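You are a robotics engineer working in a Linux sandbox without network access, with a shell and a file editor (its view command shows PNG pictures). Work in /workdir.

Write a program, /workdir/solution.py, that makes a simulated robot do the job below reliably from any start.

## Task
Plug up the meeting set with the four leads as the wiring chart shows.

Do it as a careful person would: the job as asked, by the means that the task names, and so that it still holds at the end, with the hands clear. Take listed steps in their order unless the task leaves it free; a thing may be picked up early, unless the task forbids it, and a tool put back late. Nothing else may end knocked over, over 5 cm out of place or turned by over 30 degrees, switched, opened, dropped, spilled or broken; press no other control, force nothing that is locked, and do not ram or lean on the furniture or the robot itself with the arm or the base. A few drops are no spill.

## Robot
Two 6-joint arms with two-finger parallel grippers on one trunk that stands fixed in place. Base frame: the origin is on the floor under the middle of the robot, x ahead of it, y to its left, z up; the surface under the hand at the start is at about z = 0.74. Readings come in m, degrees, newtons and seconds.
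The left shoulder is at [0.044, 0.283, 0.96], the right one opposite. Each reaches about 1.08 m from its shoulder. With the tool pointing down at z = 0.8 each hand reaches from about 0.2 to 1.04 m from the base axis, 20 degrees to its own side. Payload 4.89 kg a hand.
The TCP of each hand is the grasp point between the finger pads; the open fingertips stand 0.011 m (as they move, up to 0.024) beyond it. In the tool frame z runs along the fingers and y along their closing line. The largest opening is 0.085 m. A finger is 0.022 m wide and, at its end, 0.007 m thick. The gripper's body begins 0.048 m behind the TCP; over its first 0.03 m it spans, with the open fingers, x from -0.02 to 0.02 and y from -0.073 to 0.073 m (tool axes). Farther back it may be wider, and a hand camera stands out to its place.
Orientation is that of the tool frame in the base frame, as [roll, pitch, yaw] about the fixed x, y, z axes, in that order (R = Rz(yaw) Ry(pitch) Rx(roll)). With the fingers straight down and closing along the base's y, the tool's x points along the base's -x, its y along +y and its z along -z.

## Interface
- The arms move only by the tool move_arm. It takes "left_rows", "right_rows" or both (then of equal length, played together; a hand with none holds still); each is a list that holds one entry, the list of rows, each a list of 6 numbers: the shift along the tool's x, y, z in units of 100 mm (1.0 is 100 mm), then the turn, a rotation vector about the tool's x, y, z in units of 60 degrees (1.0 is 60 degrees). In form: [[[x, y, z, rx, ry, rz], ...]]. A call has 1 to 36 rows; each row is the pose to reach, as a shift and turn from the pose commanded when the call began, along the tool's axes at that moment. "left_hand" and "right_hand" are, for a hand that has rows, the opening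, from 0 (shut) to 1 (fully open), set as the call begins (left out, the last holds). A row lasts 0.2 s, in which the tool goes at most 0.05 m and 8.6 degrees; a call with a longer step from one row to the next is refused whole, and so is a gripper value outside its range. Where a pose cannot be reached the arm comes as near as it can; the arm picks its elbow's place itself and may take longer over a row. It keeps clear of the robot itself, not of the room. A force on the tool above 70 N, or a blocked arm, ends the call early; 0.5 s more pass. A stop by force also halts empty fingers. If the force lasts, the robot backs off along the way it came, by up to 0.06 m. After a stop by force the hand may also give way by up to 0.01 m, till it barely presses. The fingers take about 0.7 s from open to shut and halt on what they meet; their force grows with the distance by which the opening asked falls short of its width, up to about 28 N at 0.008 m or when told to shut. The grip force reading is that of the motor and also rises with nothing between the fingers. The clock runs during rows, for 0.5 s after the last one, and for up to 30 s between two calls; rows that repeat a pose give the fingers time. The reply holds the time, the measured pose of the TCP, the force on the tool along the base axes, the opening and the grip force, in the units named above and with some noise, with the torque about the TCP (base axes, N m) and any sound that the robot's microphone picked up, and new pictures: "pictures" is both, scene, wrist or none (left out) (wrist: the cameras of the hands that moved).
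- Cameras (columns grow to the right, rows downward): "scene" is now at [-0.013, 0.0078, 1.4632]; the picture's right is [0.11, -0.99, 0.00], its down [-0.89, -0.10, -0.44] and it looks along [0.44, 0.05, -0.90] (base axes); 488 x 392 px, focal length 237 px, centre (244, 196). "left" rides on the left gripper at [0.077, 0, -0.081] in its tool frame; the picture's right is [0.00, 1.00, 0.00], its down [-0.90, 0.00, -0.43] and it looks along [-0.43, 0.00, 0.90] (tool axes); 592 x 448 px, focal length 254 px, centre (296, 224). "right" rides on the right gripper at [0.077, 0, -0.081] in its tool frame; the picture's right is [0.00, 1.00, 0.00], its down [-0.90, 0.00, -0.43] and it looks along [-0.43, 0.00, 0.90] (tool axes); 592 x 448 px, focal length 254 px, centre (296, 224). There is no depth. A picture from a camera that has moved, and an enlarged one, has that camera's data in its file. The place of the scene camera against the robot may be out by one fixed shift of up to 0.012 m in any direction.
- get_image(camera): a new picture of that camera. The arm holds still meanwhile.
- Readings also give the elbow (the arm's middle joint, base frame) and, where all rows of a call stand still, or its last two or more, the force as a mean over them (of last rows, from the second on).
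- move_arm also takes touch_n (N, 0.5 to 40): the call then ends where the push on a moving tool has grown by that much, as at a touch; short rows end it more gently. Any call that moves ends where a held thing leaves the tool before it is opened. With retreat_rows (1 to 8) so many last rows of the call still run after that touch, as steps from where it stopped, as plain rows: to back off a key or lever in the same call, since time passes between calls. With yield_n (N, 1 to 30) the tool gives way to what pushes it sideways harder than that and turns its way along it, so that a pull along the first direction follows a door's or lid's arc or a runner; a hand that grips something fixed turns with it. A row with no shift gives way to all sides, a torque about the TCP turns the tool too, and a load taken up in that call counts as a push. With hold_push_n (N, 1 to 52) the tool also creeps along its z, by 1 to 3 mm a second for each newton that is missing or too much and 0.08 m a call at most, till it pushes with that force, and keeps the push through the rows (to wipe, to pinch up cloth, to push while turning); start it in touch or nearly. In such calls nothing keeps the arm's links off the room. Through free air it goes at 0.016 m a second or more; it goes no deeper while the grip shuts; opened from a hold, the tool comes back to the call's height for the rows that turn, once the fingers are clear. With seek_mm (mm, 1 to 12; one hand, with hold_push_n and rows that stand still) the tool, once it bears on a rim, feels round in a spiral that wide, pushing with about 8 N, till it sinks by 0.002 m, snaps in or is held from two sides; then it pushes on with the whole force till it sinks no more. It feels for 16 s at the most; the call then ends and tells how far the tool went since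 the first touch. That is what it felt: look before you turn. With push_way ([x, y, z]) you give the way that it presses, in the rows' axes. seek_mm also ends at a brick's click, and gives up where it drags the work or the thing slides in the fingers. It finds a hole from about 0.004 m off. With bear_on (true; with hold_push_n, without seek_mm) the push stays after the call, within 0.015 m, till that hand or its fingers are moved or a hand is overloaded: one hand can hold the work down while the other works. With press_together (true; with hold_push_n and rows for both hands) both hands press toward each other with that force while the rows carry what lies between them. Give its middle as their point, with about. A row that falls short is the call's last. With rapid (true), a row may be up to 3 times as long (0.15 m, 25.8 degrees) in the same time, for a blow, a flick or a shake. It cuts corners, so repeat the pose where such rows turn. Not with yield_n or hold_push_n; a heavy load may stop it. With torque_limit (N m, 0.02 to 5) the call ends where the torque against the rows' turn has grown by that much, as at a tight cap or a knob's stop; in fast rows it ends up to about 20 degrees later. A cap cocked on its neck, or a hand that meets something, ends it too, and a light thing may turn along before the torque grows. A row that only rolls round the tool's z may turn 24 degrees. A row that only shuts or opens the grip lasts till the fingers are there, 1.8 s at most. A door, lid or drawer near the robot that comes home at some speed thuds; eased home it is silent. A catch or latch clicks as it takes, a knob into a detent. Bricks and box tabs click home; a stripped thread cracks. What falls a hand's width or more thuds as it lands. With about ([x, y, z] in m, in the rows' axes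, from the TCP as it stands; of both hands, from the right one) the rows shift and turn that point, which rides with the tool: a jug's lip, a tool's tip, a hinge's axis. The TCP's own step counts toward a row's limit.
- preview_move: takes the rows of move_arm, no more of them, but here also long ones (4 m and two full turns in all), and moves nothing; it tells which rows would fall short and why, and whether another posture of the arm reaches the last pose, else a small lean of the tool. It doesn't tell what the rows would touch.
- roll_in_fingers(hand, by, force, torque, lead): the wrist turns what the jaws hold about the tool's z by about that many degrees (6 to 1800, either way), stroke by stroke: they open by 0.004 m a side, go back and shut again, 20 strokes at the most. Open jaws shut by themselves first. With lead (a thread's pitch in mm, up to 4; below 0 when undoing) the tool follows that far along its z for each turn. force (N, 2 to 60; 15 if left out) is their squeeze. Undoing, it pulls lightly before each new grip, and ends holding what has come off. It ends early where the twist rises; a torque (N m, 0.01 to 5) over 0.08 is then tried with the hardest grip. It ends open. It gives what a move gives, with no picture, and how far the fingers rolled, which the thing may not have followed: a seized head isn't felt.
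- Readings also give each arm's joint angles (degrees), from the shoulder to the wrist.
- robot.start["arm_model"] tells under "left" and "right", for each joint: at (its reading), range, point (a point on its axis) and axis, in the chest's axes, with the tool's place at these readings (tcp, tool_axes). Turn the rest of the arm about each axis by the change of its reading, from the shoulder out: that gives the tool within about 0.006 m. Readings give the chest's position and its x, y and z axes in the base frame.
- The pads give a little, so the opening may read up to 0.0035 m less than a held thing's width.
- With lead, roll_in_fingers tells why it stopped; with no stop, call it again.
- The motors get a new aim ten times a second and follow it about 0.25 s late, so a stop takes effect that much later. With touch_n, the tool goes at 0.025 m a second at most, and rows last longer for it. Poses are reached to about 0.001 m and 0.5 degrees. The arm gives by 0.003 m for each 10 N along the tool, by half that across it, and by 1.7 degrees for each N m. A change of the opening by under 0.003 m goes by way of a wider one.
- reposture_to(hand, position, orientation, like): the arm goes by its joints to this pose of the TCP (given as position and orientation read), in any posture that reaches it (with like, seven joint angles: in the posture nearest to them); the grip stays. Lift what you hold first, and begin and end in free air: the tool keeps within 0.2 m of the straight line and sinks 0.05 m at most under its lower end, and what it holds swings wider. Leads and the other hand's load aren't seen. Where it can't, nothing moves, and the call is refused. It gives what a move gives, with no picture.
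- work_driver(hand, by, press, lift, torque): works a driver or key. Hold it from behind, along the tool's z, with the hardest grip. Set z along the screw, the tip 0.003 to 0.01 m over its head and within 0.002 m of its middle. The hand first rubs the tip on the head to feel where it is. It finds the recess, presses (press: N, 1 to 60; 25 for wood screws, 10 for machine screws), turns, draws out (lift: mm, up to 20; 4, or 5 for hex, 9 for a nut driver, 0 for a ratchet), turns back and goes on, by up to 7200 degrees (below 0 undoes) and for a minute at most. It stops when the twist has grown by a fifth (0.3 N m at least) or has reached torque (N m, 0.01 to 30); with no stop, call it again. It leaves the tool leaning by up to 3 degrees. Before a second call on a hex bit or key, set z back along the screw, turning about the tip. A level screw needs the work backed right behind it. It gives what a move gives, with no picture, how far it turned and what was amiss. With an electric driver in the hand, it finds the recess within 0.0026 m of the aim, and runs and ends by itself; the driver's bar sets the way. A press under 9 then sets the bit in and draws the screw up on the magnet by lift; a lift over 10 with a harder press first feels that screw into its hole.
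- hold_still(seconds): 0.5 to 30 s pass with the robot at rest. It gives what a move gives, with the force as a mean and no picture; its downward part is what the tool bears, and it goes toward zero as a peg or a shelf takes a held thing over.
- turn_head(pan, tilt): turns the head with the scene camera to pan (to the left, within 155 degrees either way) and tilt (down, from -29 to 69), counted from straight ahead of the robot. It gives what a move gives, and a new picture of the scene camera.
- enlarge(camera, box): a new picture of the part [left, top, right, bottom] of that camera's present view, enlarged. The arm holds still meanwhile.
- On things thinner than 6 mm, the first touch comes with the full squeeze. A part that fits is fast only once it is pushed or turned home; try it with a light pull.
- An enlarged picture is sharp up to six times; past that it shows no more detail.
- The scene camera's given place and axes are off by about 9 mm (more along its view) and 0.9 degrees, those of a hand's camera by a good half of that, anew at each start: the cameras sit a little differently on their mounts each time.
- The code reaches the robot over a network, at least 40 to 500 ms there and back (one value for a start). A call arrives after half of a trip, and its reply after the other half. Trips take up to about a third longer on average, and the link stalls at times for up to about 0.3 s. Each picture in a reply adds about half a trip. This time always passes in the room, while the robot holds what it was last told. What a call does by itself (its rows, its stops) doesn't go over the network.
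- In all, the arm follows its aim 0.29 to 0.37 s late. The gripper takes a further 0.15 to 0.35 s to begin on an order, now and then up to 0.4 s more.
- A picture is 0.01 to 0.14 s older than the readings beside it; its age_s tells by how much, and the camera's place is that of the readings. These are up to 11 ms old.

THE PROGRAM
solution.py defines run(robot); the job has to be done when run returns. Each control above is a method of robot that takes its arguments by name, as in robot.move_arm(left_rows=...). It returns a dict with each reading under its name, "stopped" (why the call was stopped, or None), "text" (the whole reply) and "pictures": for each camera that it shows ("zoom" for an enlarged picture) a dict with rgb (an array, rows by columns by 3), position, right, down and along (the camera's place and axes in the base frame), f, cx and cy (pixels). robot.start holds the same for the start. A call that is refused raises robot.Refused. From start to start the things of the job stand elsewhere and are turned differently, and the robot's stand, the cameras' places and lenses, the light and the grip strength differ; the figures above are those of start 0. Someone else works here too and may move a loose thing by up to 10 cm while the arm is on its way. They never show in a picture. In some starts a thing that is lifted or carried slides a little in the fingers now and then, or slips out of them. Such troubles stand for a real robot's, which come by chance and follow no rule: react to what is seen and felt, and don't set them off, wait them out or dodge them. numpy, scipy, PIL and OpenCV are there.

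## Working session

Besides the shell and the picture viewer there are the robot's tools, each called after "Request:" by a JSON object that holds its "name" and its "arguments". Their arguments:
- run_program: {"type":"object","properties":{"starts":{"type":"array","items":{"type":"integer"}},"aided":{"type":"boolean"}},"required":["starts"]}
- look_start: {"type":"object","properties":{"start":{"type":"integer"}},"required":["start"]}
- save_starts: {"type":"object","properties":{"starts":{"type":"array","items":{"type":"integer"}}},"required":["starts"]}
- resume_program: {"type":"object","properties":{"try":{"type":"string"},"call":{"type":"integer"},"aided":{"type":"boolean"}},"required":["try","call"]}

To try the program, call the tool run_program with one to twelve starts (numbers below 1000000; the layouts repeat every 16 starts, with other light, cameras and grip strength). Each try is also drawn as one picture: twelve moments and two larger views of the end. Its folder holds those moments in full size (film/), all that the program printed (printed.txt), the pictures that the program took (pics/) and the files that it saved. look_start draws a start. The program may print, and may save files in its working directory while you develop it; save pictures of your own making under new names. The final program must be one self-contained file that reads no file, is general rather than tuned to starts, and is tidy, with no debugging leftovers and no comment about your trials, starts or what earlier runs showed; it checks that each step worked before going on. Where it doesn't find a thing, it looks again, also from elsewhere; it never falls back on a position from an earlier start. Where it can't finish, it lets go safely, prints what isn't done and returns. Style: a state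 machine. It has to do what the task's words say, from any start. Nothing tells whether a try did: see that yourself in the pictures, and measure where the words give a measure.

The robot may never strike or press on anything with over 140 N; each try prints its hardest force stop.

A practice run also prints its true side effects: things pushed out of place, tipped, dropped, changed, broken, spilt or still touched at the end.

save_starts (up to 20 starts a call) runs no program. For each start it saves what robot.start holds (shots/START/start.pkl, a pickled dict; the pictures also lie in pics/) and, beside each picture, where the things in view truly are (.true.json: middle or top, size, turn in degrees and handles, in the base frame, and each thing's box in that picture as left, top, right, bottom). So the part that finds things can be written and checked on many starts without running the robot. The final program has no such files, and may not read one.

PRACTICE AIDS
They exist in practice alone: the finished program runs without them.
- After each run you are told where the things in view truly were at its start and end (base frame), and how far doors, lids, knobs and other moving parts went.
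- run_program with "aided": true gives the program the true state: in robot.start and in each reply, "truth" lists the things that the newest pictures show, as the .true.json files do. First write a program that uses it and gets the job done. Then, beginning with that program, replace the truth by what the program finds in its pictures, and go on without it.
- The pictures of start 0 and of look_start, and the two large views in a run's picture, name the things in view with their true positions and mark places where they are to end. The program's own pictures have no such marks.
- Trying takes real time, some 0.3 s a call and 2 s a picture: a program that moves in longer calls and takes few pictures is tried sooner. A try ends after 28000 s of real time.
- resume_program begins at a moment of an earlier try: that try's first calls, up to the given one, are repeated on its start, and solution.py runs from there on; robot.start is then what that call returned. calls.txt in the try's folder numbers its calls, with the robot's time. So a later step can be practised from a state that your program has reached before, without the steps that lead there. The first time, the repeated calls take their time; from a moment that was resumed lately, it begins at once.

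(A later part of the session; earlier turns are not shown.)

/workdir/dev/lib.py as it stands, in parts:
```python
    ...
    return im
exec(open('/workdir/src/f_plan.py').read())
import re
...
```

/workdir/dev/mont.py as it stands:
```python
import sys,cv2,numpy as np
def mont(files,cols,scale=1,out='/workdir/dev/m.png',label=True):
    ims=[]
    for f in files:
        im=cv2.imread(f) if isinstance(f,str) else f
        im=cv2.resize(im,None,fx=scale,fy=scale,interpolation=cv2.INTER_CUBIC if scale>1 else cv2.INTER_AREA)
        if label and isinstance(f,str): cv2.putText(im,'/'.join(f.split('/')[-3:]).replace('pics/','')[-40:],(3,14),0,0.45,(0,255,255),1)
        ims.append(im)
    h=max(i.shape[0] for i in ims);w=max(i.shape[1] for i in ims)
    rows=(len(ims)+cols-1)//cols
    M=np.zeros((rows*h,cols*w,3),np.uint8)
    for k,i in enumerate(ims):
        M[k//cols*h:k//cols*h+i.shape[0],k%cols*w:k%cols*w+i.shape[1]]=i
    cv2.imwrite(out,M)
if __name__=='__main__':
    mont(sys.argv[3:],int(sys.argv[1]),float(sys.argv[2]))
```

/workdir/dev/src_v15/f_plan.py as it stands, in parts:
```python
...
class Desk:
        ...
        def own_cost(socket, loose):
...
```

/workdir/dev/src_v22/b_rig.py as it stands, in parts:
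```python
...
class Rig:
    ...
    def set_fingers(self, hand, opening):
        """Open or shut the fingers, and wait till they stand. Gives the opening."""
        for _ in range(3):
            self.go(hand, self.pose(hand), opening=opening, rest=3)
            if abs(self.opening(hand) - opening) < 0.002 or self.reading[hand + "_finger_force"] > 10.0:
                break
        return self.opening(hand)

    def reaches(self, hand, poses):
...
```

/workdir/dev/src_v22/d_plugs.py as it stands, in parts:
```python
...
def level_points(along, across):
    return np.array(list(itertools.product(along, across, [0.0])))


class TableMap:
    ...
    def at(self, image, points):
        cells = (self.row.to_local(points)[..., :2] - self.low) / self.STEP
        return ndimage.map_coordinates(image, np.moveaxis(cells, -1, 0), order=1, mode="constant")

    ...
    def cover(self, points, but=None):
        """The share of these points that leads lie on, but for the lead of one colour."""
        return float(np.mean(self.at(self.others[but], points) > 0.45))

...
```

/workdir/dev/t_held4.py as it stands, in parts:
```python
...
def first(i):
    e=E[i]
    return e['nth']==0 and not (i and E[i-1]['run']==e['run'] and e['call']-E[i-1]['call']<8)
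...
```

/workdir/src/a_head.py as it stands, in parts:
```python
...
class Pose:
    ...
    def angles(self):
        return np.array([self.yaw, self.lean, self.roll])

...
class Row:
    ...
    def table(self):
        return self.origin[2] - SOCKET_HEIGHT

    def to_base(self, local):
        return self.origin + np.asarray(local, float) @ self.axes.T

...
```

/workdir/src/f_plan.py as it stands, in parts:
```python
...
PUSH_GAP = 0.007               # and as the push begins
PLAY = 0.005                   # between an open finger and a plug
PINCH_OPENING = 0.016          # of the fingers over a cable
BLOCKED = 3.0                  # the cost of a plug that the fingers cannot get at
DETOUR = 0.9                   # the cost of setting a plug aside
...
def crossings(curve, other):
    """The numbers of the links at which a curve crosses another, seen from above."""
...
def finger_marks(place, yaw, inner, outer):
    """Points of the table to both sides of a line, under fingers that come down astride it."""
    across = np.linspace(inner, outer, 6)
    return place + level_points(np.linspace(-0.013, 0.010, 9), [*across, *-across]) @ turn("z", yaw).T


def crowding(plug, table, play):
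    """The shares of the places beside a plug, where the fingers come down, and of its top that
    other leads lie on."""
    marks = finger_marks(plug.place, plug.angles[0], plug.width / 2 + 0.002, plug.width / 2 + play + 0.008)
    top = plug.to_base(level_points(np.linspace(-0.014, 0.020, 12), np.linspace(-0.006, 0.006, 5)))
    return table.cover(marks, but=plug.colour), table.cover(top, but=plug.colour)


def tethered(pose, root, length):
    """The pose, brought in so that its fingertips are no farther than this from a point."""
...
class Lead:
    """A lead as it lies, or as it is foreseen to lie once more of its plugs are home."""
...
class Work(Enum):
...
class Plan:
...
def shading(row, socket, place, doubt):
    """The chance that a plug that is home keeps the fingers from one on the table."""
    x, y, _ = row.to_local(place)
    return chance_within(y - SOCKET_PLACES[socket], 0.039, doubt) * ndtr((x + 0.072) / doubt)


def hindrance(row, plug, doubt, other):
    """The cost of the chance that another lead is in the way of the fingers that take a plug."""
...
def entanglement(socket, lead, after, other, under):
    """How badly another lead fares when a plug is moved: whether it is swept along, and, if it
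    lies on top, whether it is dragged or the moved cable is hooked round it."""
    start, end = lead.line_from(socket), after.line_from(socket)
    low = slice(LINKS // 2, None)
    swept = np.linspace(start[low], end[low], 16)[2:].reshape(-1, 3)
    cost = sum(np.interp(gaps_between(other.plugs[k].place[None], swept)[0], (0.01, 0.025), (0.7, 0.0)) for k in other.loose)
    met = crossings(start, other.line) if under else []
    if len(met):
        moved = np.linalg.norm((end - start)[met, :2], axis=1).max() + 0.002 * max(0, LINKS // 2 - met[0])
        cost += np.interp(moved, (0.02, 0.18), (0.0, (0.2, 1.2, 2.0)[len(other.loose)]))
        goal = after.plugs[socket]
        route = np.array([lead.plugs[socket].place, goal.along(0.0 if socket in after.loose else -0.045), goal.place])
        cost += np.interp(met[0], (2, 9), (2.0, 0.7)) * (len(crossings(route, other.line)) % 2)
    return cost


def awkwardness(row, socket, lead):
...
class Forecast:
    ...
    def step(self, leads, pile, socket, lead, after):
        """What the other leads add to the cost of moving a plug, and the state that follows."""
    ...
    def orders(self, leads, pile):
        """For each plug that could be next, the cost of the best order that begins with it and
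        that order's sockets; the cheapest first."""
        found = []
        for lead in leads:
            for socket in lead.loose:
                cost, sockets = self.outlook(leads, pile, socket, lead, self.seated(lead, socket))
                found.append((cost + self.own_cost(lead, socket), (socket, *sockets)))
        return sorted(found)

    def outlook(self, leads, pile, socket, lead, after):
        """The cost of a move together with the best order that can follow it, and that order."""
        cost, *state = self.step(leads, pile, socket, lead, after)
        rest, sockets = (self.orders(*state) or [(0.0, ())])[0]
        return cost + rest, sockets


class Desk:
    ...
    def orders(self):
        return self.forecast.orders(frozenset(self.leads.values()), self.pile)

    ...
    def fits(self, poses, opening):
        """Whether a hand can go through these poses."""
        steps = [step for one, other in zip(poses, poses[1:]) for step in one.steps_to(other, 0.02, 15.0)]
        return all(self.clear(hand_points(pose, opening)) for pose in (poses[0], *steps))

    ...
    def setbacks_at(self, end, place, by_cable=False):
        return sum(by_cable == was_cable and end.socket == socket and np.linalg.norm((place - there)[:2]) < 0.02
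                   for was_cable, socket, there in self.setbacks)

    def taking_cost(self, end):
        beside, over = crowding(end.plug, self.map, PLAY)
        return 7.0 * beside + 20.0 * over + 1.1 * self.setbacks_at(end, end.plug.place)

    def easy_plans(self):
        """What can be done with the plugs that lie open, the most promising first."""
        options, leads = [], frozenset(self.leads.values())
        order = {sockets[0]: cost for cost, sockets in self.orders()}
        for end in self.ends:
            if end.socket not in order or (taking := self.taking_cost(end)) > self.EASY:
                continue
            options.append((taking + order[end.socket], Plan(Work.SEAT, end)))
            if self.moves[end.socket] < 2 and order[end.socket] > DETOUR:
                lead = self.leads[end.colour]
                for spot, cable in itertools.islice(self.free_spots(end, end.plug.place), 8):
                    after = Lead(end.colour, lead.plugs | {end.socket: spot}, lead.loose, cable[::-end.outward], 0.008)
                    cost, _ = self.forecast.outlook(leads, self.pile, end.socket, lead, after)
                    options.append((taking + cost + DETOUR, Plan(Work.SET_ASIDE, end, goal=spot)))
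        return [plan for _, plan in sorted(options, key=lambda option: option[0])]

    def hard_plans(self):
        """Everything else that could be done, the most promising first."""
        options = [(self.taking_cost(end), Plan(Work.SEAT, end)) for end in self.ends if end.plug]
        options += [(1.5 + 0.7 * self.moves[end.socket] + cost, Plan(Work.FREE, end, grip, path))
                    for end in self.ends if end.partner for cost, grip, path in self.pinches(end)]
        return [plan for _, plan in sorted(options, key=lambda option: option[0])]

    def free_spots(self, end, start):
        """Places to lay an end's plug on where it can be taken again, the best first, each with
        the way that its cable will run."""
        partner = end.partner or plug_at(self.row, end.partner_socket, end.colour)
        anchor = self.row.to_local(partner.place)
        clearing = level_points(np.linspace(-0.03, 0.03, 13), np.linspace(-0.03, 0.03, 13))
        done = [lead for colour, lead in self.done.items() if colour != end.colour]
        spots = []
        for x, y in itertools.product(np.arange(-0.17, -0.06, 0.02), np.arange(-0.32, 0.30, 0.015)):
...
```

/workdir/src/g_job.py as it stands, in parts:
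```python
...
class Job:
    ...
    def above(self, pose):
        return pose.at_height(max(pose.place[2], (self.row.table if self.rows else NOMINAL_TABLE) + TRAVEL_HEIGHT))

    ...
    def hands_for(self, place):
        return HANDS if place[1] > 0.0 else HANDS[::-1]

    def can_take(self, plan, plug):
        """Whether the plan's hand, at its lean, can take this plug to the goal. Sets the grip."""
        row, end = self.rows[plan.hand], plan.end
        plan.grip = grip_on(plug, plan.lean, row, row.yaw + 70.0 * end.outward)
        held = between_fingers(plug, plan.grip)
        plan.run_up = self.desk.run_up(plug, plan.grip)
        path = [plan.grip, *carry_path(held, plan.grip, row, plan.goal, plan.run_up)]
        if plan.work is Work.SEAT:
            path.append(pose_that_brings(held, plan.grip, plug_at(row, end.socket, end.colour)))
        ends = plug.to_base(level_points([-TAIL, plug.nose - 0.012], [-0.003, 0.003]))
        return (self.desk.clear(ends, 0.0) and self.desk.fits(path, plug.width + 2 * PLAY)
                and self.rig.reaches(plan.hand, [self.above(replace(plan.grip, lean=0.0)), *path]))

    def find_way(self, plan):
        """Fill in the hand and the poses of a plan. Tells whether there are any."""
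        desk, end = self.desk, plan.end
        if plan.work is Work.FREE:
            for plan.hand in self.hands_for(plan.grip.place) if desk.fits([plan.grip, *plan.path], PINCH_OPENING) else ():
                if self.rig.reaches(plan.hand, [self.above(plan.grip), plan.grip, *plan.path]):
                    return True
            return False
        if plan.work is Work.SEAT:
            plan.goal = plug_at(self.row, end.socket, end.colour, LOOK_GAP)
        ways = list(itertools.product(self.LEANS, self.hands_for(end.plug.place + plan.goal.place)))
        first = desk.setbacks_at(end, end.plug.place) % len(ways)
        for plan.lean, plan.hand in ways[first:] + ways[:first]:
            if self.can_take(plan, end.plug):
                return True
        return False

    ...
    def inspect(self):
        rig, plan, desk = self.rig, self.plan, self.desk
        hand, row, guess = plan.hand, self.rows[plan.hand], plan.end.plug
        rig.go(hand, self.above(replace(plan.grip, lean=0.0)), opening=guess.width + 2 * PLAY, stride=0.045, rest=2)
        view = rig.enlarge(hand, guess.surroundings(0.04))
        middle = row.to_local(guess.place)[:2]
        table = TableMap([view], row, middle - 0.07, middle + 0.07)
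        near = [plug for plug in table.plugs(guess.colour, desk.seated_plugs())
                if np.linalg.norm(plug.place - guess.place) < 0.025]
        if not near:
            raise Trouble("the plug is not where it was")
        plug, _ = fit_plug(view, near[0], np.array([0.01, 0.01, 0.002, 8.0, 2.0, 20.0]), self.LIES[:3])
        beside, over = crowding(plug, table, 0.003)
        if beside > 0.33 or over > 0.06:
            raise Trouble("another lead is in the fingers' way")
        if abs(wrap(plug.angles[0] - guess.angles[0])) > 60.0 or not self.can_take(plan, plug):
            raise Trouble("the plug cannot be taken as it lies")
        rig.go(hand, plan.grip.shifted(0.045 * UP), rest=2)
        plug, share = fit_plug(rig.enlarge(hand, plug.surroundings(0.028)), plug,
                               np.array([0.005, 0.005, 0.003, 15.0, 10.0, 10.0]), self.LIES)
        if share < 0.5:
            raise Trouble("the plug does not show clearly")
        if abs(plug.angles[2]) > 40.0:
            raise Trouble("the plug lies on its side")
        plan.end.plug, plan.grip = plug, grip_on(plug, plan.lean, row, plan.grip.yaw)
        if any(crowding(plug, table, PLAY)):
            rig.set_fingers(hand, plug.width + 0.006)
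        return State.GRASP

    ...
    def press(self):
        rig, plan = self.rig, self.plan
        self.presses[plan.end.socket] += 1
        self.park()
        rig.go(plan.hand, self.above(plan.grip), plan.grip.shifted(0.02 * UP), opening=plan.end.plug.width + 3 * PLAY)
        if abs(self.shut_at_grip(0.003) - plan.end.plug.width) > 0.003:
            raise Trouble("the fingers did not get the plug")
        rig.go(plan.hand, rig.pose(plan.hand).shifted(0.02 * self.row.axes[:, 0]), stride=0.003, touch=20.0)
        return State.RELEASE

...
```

View /workdir/dev/m1.png

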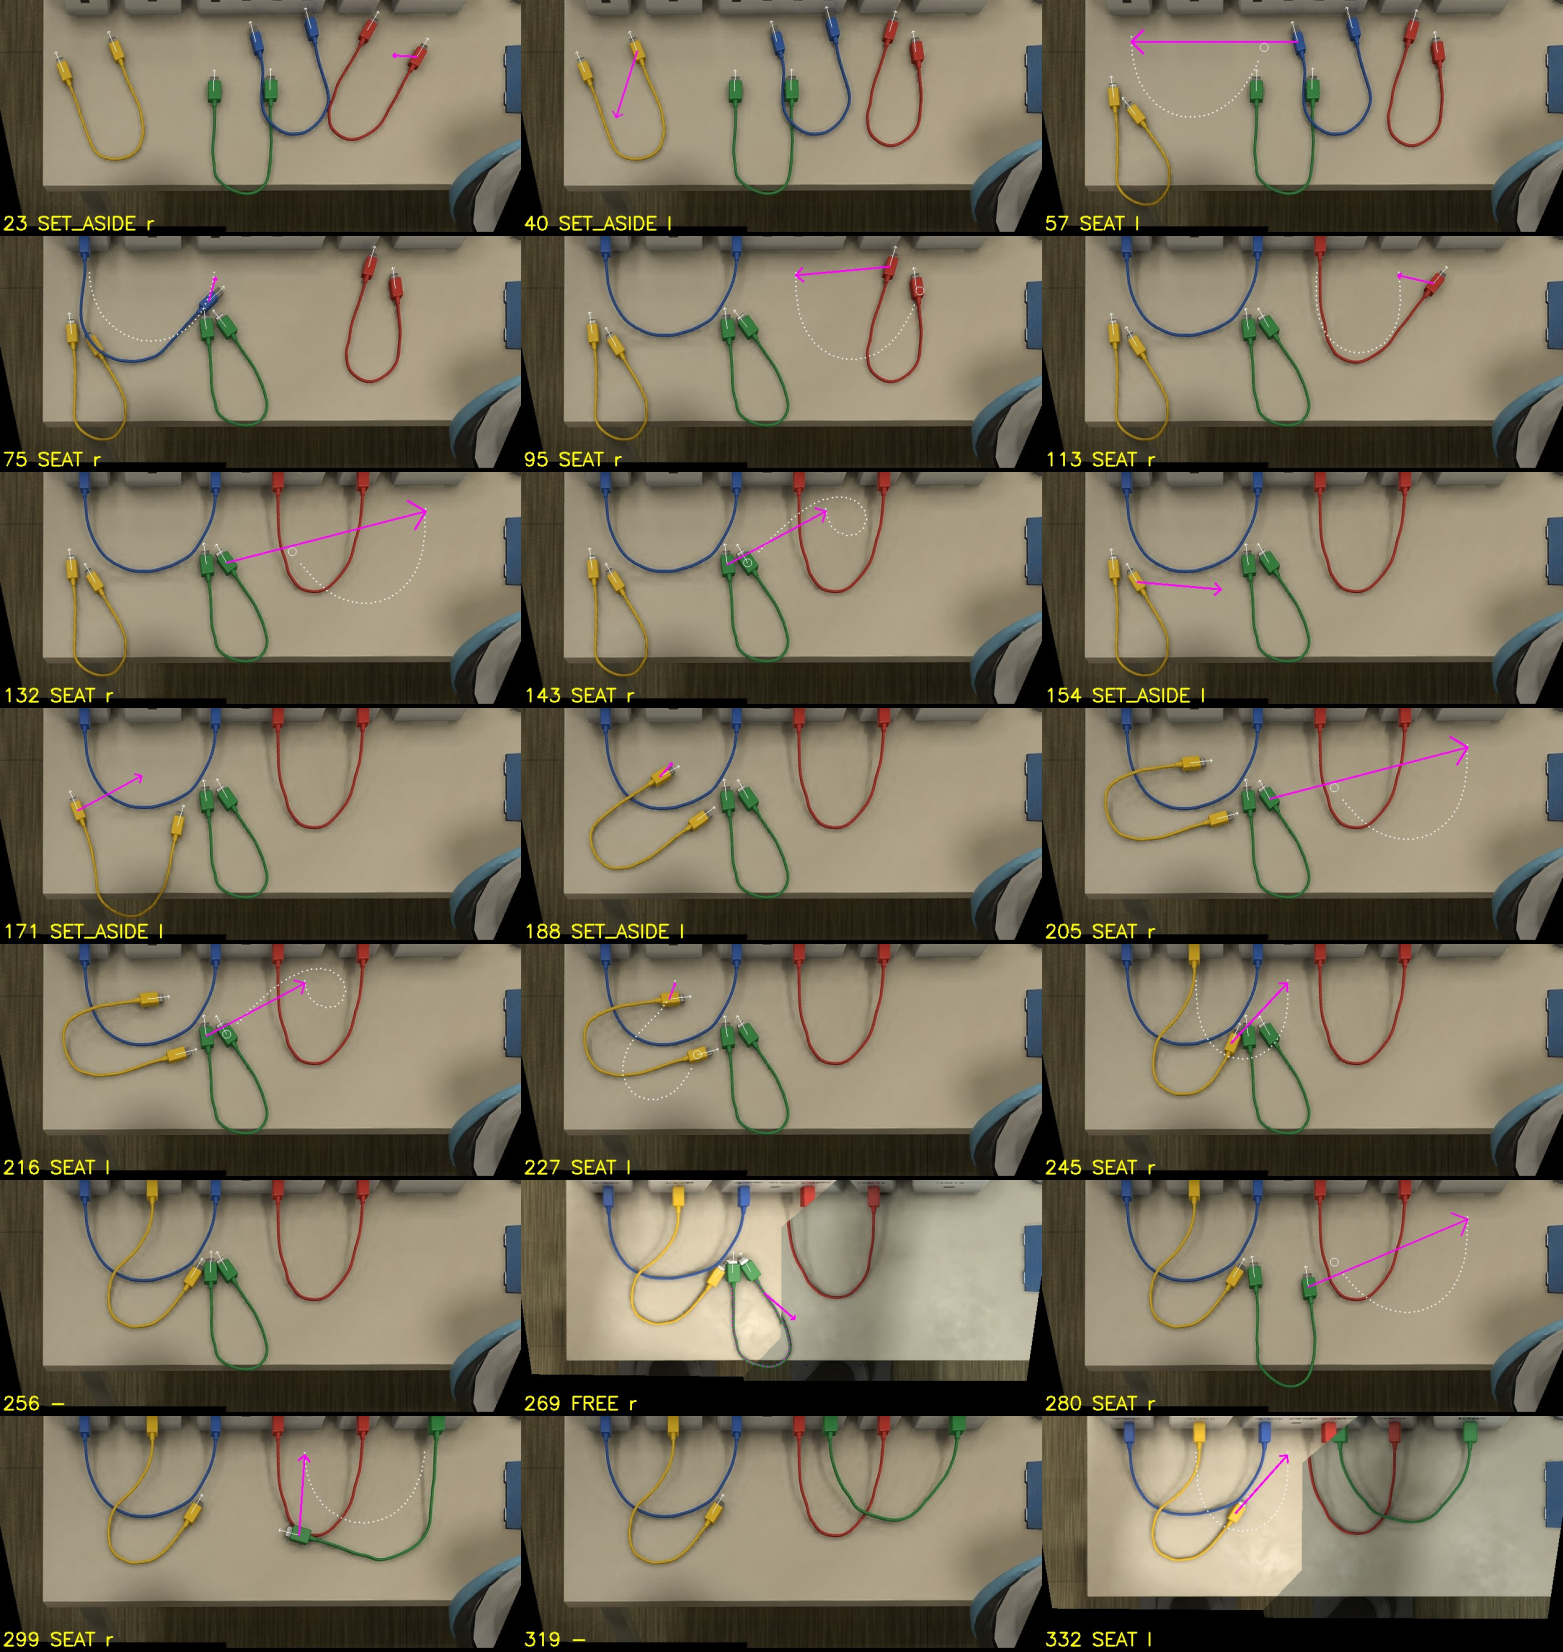

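View /workdir/dev/m.png

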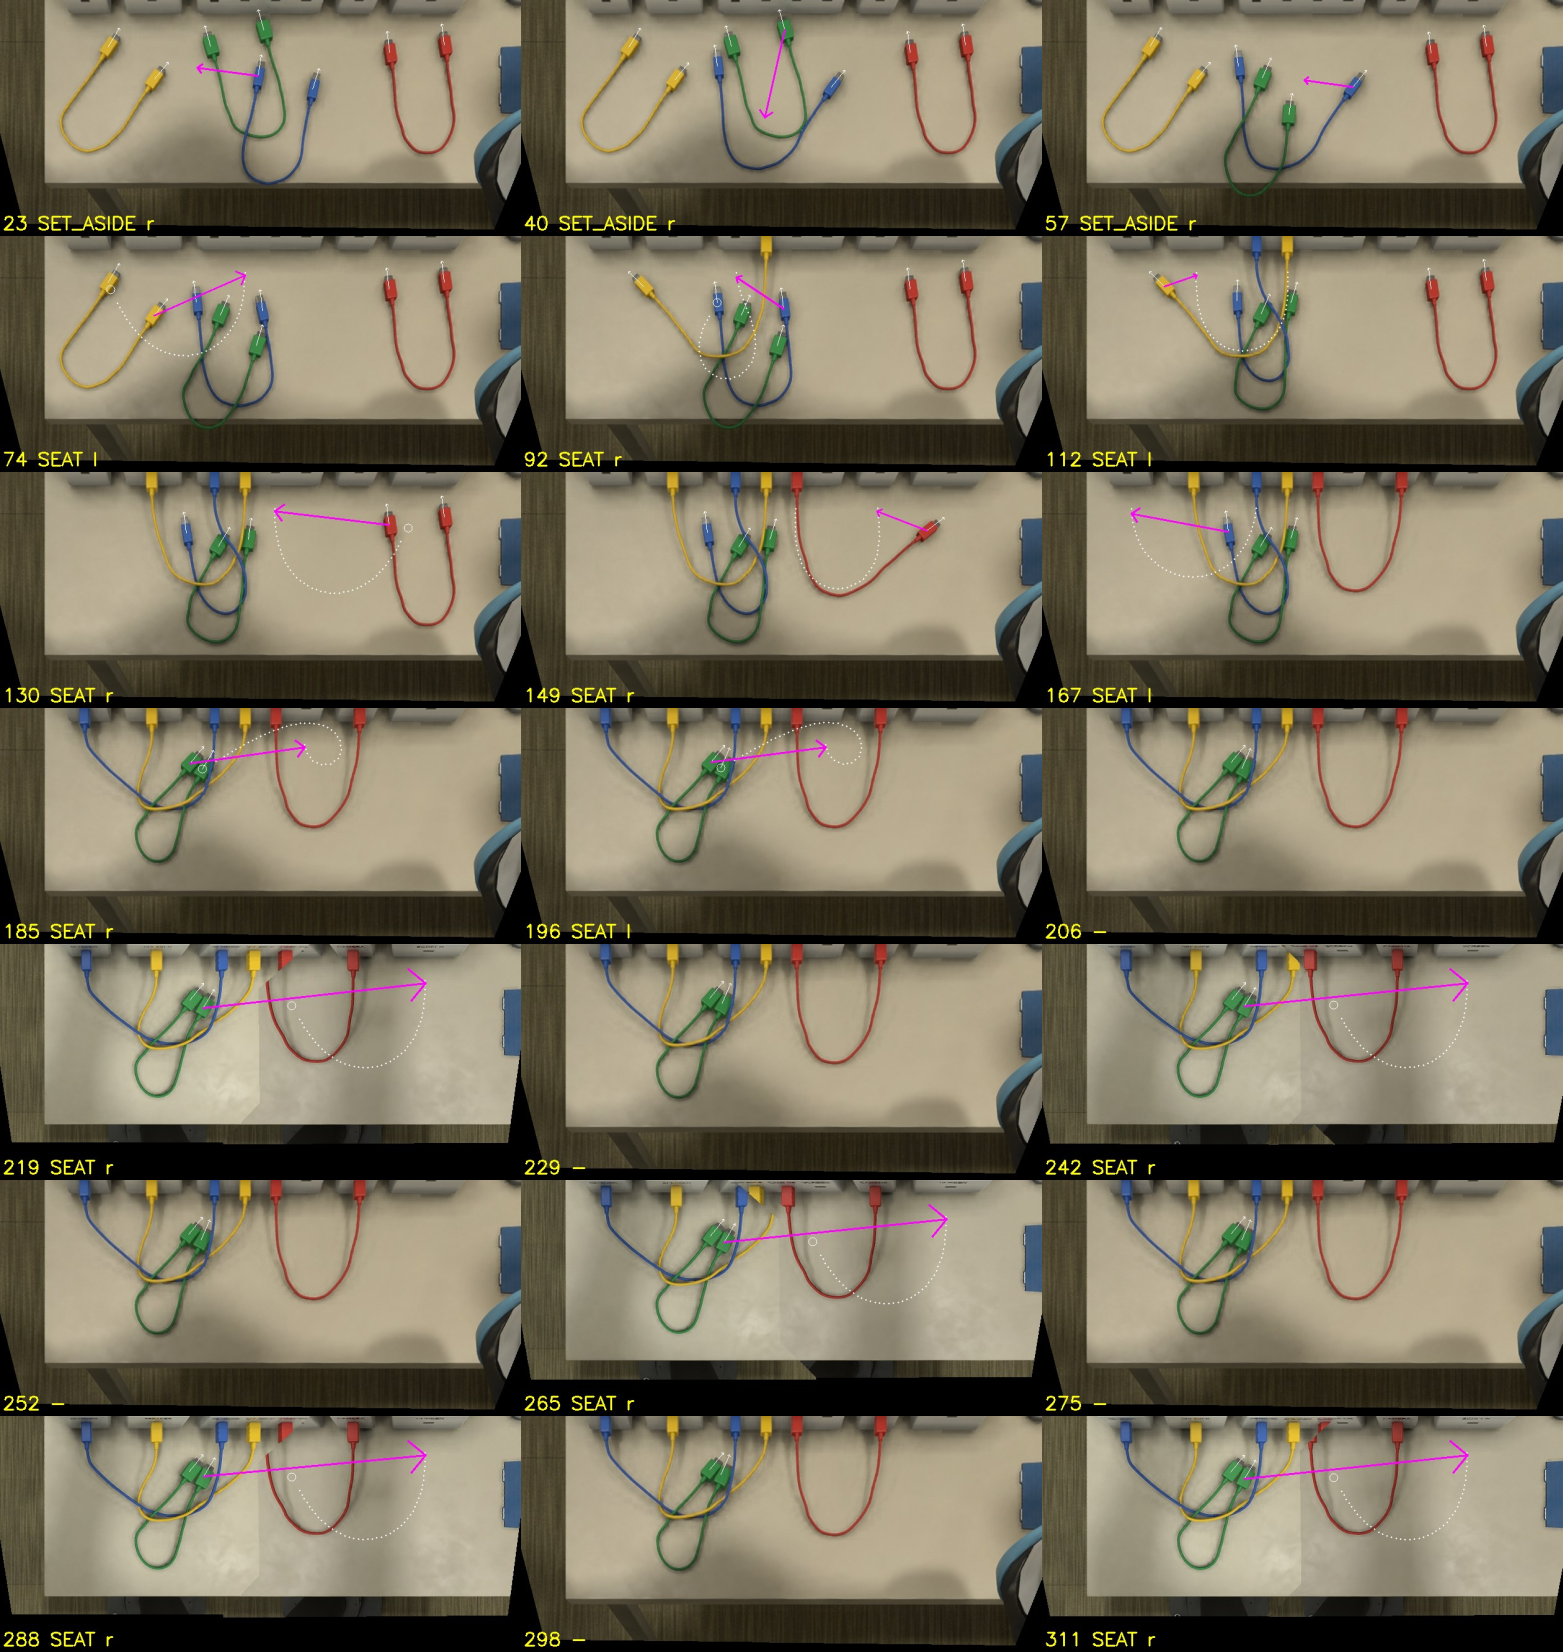

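```bash
cd /workdir && python3 - <<'E'
import sys,glob,cv2
sys.path.insert(0,'/workdir/dev')
from mont import mont
def fs(r,lo,hi): return [f for f in sorted(glob.glob('/workdir/runs/027_start%d/map*.jpg'%r)) if lo<=int(f[-8:-4])<=hi]
mont([cv2.imread(f) for f in fs(28,140,240)[:6]+fs(30,140,270)[:9]+fs(31,0,150)[:9]],3,0.55)
E
grep -B8 -A4 '!!' runs/027_start28/log.txt | grep -v truth | cut -c1-260 | head -18; sed -n '/plan #9[0-9] SET/,/!!/p' runs/027_start31/log.txt | grep -v 'truth\|enlarge' | cut -c1-230
```

```text
    #178 preview ok
    #179 t406.1 l n13 [-154.5 -273.8   17.8] [180.0, 8.0, 146.6] F[-0.3  0.9 -0.6] w16.8 g36 
    #180 t407.9 l n2 [-153.1 -271.8   -2.8] [180.0, 8.0, 146.6] F[ 0.1  0.6 -0.4] w16.8 g36 touch_n=6.00
RELEASE (t=408)
    #181 t409.7 l n4 [-153.1 -271.8   -2.8] [180.0, 8.0, 146.6] F[-0.1  0.  -0. ] w26.0 g0 left_hand=0.30
    #182 t411.0 l n3 [-158.2 -271.8   25.9] [179.9, 8.0, 146.6] F[1.1 0.2 0. ] w26.0 g0 
SURVEY (t=411)
    #183 t412.5 l n19 [-157.5 -272.2  126.7] [180.0, 8.0, 146.6] F[0.5 0.5 0.1] w26.0 g0  | left hand out of reach, approached as far as the arm can: row 4 (row 4: the arm would meet the other arm; short by 0.031 m and 0.0 degrees)
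  !!  survey the arm fell short
RECOVER (t=412)
    #184 t413.4 l n17 [-157.5 -272.2  126.6] [180.0, 8.0, 146.6] F[-0.6  0.2 -0.2] w26.0 g0  | left hand out of reach, approached as far as the arm can: row 1 (row 1: the arm would meet the other arm; short by 0.031 m and 0.0 degrees)
    #185 t414.3 l n2 [-157.5 -272.2  126.6] [180.0, 8.0, 146.6] F[ 1.2 -1.3 -0.8] w26.0 g0  | left hand out of reach, approached as far as the arm can: row 1 (row 1: the arm would meet the other arm; short by 0.03 m and 0.0 degrees)
    #186 reposture_to 
--
    #202 preview ok
    #203 t449.0 l n10 [-152.2 -302.2   14.8] [-179.8, 0.1, 143.7] F[-0.4  0.3 -0.6] w17.4 g36 
    #204 t450.7 l n2 [-151.5 -303.5   -4.5] [179.8, -0.2, 143.7] F[ 0.5 -0.4  0.2] w17.4 g36 touch_n=6.00
RELEASE (t=451)
  plan #98 SET_ASIDE 7 green [-111.  -97.  -26.] [-15.   0.   0.] left 8.0 yaw -15 run-up 0.030
INSPECT (t=234)
    #99 t247.7 l n30 [-115.3  -97.   158.5] [179.9, -0.1, 165.0] F[ 0.2 -1.   0.3] w30.8 g0 left_hand=0.36
      fit green [-111.6  -98.1  -29.5] [-14.7  -1.8   0.4] share 0.97  change [-0.9  0.7 -3.6] [ 0.4 -1.8  0.3]
    #101 preview ok
    #102 t251.0 l n6 [-117.2  -96.6   39.5] [-179.9, 9.6, 165.1] F[ 0.1  0.1 -0.1] w30.8 g0 
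      fit green [-111.6  -98.4  -28.3] [-14.7  -1.3  -0.2] share 0.98  change [ 0.2 -0.3  1.2] [-0.6  0.5 -0. ]
GRASP (t=251)
    #104 t252.5 l n1 [-117.3  -97.7   13.3] [-180.0, 9.6, 165.6] F[ 0.1  0.6 -0.5] w30.8 g0 
    #105 t254.2 l n2 [-116.6  -97.7   -4.5] [180.0, 9.6, 165.1] F[ 0.4 -0.4 -1. ] w30.8 g0 touch_n=7.00
    #106 t256.2 l n4 [-116.5  -97.7   -4.4] [-179.8, 9.1, 165.1] F[ 0.  -0.1  0.2] w21.0 g26 left_hand=0.00
LAY_DOWN (t=256)
    #107 preview ok
    #108 t260.1 l n15 [-173.5 -183.    16.8] [179.9, 8.1, 156.4] F[ 0.3 -0.1 -0.4] w20.6 g26  | heard: pop
    #109 t261.4 l n2 [-174.8 -182.9    4.5] [179.9, 8.2, 155.9] F[ 0.5 -0.2  0.3] w20.6 g26 touch_n=6.00 | left hand out of reach, approached as far as the arm can: row 1 (row 1: the arm would meet the other arm; short by 0.006 m 
  !!  lay_down the arm fell short
```

View /workdir/dev/m.png

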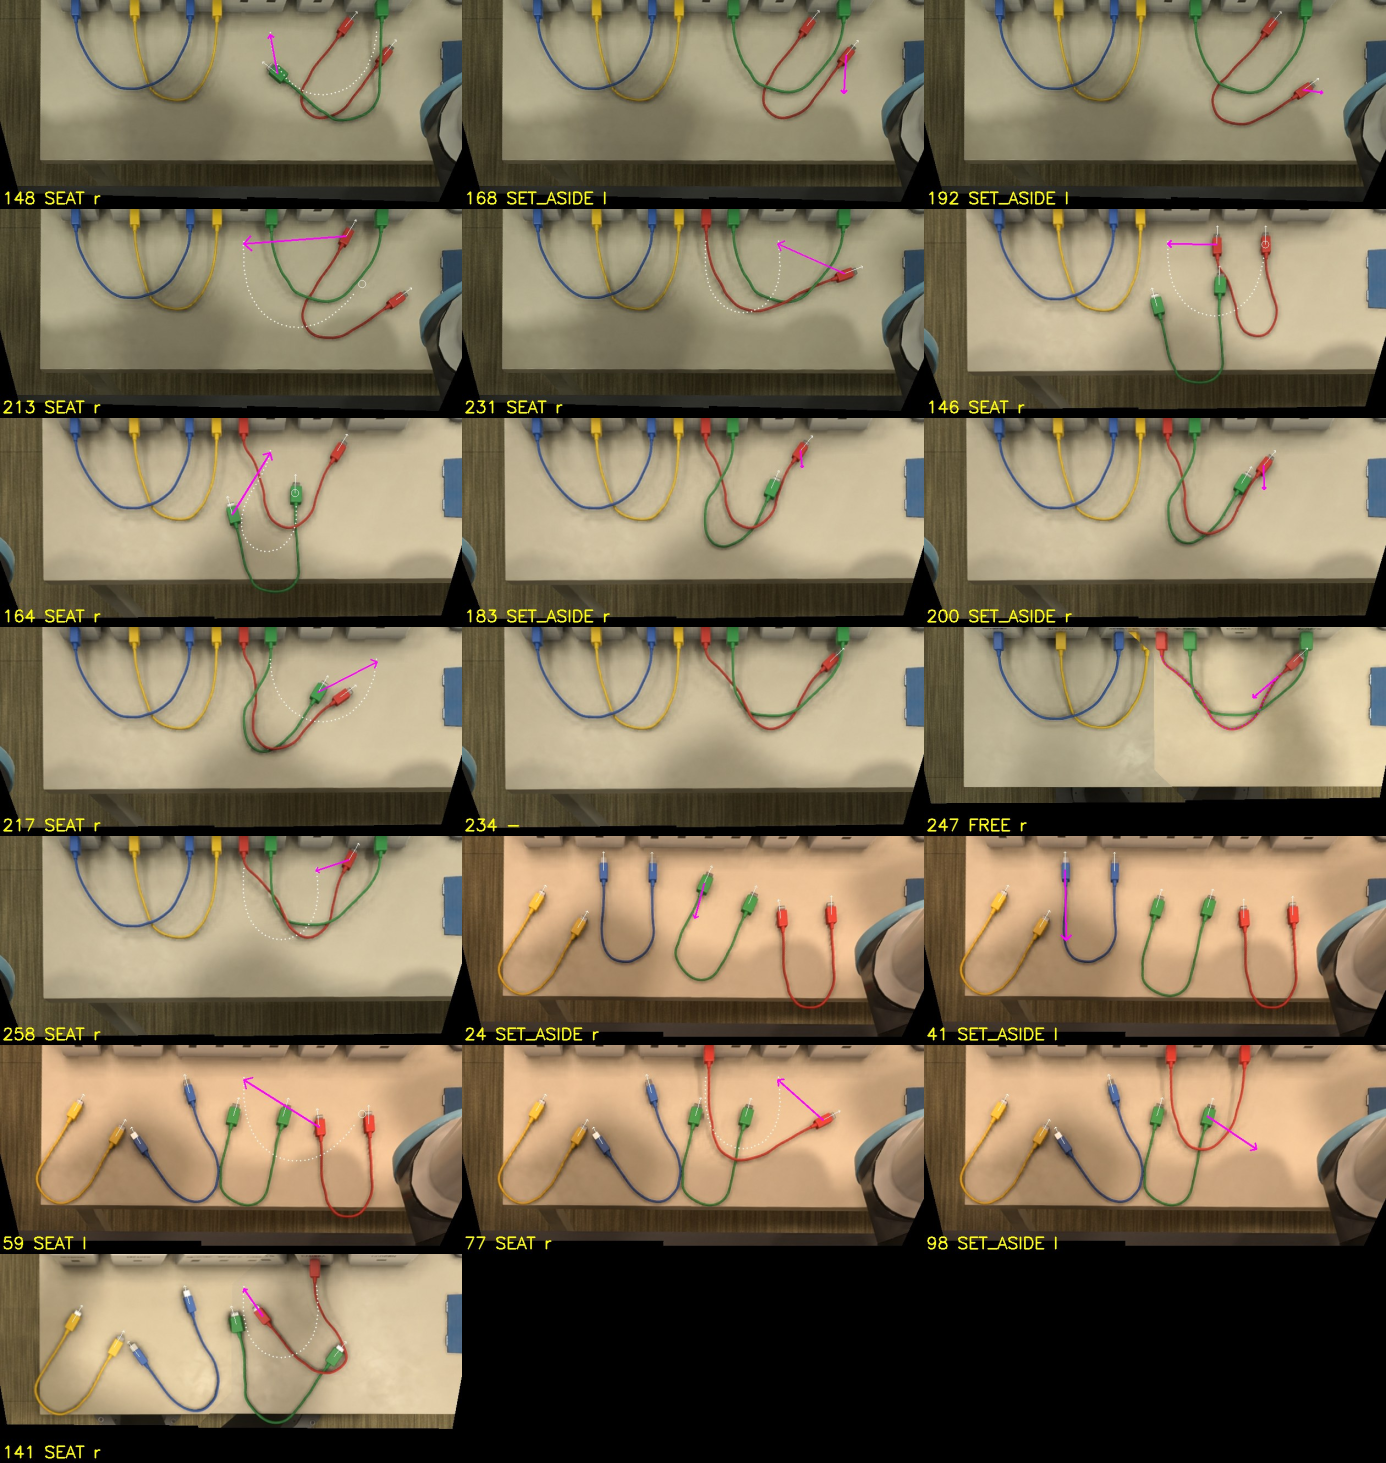

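```bash
cd /workdir && python3 - <<'E'
p='src/f_plan.py'; s=open(p).read()
def rep(a,b):
    global s
    assert s.count(a)==1,(s.count(a),a)
    s=s.replace(a,b)
a=s.index('    def easy_plans(self):'); b=s.index('    def hard_plans(self):')
s=s[:a]+'''    def easy_plans(self):
        """What can be done with the plugs that lie open, the most promising first."""
        order = {sockets[0]: cost for cost, sockets in self.orders()}
        taking = {end.socket: self.taking_cost(end) for end in self.ends if end.socket in order}
        ready = [end for end in self.ends if taking.get(end.socket, np.inf) < self.EASY]
        options = [(order[end.socket], Plan(Work.SEAT, end)) for end in ready]
        for end in ready:
            threats = [other.socket for other in ready if other is not end and self.would_block(other, end)]
            options += self.ways_aside(end, threats) if threats and not self.moves[end.socket] else []
        return [plan for _, plan in sorted(options, key=lambda option: option[0] + taking[option[1].end.socket])]

    def would_block(self, first, end):
        """Whether an end's plug is likely to be out of the fingers' reach once another is home."""
        if first.colour == end.colour:
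            return shading(self.row, first.socket, end.plug.place, 0.008) > 0.3
        return hindrance(self.row, end.plug, 0.004, self.forecast.seated(self.leads[first.colour], first.socket)) > 0.4 * BLOCKED

    def ways_aside(self, end, threats):
        """Plans that move a plug, without stirring other leads, before one of these sockets gets
        its plug; each with the cost of all that follows."""
        lead = self.leads[end.colour]
        for spot, cable in itertools.islice(self.free_spots(end, end.plug.place), 6):
            after = Lead(end.colour, lead.plugs | {end.socket: spot}, lead.loose, cable[::-end.outward], 0.008)
            stir = sum(entanglement(end.socket, lead, after, other, (end.colour, colour) in self.pile)
                       for colour, other in self.leads.items() if other is not lead)
            if stir < 0.3:
                cost, *state = self.forecast.step(frozenset(self.leads.values()), self.pile, end.socket, lead, after)
                rest = min(cost for cost, sockets in self.forecast.orders(*state) if sockets[0] in threats)
                yield DETOUR + cost + rest, Plan(Work.SET_ASIDE, end, goal=spot)

'''+s[b:]
rep('''                cost, sockets = self.outlook(leads, pile, socket, lead, self.seated(lead, socket))
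                found.append((cost + self.own_cost(lead, socket), (socket, *sockets)))
        return sorted(found)

    def outlook(self, leads, pile, socket, lead, after):
        """The cost of a move together with the best order that can follow it, and that order."""
        cost, *state = self.step(leads, pile, socket, lead, after)
        rest, sockets = (self.orders(*state) or [(0.0, ())])[0]
        return cost + rest, sockets
''','''                cost, *state = self.step(leads, pile, socket, lead, self.seated(lead, socket))
                rest, sockets = (self.orders(*state) or [(0.0, ())])[0]
                found.append((cost + self.own_cost(lead, socket) + rest, (socket, *sockets)))
        return sorted(found)
''')
rep('''        cost += np.interp(met[0], (2, 9), (2.0, 0.7)) * (len(crossings(route, other.line)) % 2)
''','''        cost += np.interp(met[0], (2, 9), (2.0, 0.7)) * (len(crossings(route, other.line)) % 2)
        trail = np.array([start[-1], end[-1]])
        cost += 20.0 * np.linalg.norm(trail[1] - trail[0]) * bool(len(crossings(trail, other.line)))
''')
rep('''    lies on top, whether it is dragged or the moved cable is hooked round it."""''','''    lies on top, whether it is dragged, hooked, or has the far plug drawn through under it."""''')
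rep('''def crowding(plug, table, play):
    """The shares of the places beside a plug, where the fingers come down, and of its top that
    other leads lie on."""
    marks = finger_marks(plug.place, plug.angles[0], plug.width / 2 + 0.002, plug.width / 2 + play + 0.008)
    top = plug.to_base(level_points(np.linspace(-0.014, 0.020, 12), np.linspace(-0.006, 0.006, 5)))
    return table.cover(marks, but=plug.colour), table.cover(top, but=plug.colour)
''','''def crowding(plug, table, play):
    """The shares of the places beside a plug, where the fingers come down, and of its top that
    something else lies on."""
    near, far = (finger_marks(plug.place, plug.angles[0], plug.width / 2 + inner, plug.width / 2 + play + 0.008)
                 for inner in (0.002, 0.006))
    top = plug.to_base(level_points(np.linspace(-0.014, 0.020, 12), np.linspace(-0.006, 0.006, 5)))
    own = np.mean(table.at(table.tints[plug.colour], far) > 0.45)
    return table.cover(near, but=plug.colour) + 2.0 * own, table.cover(top, but=plug.colour)
''')
rep('1.1 * self.setbacks_at(end, end.plug.place)','1.1 * self.setbacks_at(end, end.plug.place) ** 2')
rep('beside, over = crowding(end.plug, self.map, PLAY)','beside, over = crowding(end.plug, self.map, PLAY + 0.0015)')
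rep('PLAY = 0.005 ','PLAY = 0.0035')
open(p,'w').write(s)
p='src/g_job.py'; s=open(p).read()
rep('''    def can_take(self, plan, plug):
        """Whether the plan's hand, at its lean, can take this plug to the goal. Sets the grip."""''','''    def can_take(self, plan, plug, play):
        """Whether the plan's hand, at its lean, can take this plug to the goal. Sets the grip."""''')
rep('''self.desk.fits(path, plug.width + 2 * PLAY)
                and self.rig.reaches(plan.hand, [self.above(replace(plan.grip, lean=0.0)), *path]))''','''self.desk.fits(path, plug.width + 2 * play)
                and self.rig.reaches(plan.hand, [self.above(replace(plan.grip, lean=0.0)), *path, self.above(path[-1])]))''')
rep('''        ways = list(itertools.product(self.LEANS, self.hands_for(end.plug.place + plan.goal.place)))''','''        ways = list(itertools.product(self.hands_for(end.plug.place + plan.goal.place), self.LEANS))''')
rep('''        for plan.lean, plan.hand in ways[first:] + ways[:first]:
            if self.can_take(plan, end.plug):''','''        for plan.hand, plan.lean in ways[first:] + ways[:first]:
            if self.can_take(plan, end.plug, PLAY + 0.002):''')
rep('not self.can_take(plan, plug):','not self.can_take(plan, plug, PLAY):')
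rep('crowding(plug, table, 0.003)','crowding(plug, table, PLAY)')
rep('''        if any(crowding(plug, table, PLAY)):
            rig.set_fingers(hand, plug.width + 0.006)
''','')
rep('opening=plan.end.plug.width + 3 * PLAY','opening=plan.end.plug.width + 4 * PLAY')
open(p,'w').write(s)
E
python3 dev/t_order.py
```

```text
0#022 6.5/7.0 Ab2:0.0 y3:0.0 y1:0.7 b0:1.0 b2:1.0 r4:1.2 r6:0.5 g7:0.0 g5:1.3 | ['r<g'] 1.8s
1#022 6.5/6.8 Ar6:0.0 g7:1.0 g5:0.1 b0:0.0 b2:0.2 y3:1.9 y1:1.4 r4:0.8 r6:0.1 | ['b<g'] 3.0s
2#022 5.8/6.4 Ay1:0.0 b0:0.1 b2:0.0 r4:0.0 r6:0.3 g7:1.8 g5:1.3 y3:0.9 y1:0.6 | [] 1.5s
3#022 6.9/6.9  y3:0.0 y1:0.7 b0:1.3 b2:1.2 g5:0.6 r4:0.4 g7:1.1 r6:1.6 | [] 2.1s
4#022 4.7/6.2 Ar4:0.2 g7:0.7 g5:0.4 y3:0.0 b0:0.3 b2:1.7 y1:0.4 r4:0.0 r6:0.1 | ['b<y', 'r<g'] 1.6s
5#022 6.2/6.9 Ag5:0.0 r4:0.2 r6:0.1 g7:0.9 g5:1.4 y3:0.0 b0:1.2 y1:1.3 b2:0.2 | ['b<y'] 1.5s
6#022 6.5/8.4 Ay3:0.0 b2:0.5 b0:0.0 r4:0.0 r6:0.0 g7:1.6 g5:1.5 y3:0.6 y1:1.3 | [] 2.3s
7#022 7.8/8.2 Ab2:0.0 y3:0.1 y1:0.6 b0:0.9 b2:1.0 g5:0.5 r4:0.6 g7:1.4 r6:1.8 | [] 2.3s
8#022 11.2/11.2  b0:2.6 b2:0.2 g7:0.9 g5:0.8 y3:2.7 y1:1.4 r4:0.8 r6:1.9 | ['g<b'] 1.6s
9#022 10.4/12.6 Ag7:0.0 g5:2.5 y3:0.2 y1:0.2 b0:2.0 b2:1.2 r4:0.4 r6:0.3 g7:2.7 | ['g<b'] 2.9s
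10#022 4.1/5.0 Ab2:0.0 g7:0.3 g5:0.0 r6:0.4 r4:0.0 y3:0.0 b0:1.1 y1:1.2 b2:0.1 | [] 2.7s
11#022 7.1/8.2 Ag7:0.0 r4:0.3 g5:1.6 g7:0.3 r6:0.5 b0:0.0 b2:0.7 y3:1.3 y1:1.4 | ['b<g'] 3.8s
12#022 6.4/7.4 Ay1:0.0 g7:0.0 g5:0.2 b0:1.8 b2:0.1 y3:0.0 y1:0.0 r4:1.7 r6:1.8 | ['b<y', 'r<g'] 2.9s
13#022 6.4/6.4  g7:0.0 g5:0.4 y3:0.0 y1:0.7 b0:0.9 b2:1.2 r4:1.6 r6:1.5 | ['g<r'] 3.9s
14#022 6.9/8.8 Ab0:0.0 g7:2.0 g5:0.1 b2:0.0 y1:1.2 y3:1.1 b0:0.1 r4:1.5 r6:0.1 | ['y<b'] 2.9s
15#022 6.7/6.7  g5:1.5 r4:0.3 r6:0.3 g7:1.7 y3:0.0 b2:0.9 b0:0.7 y1:1.4 | [] 2.8s
```

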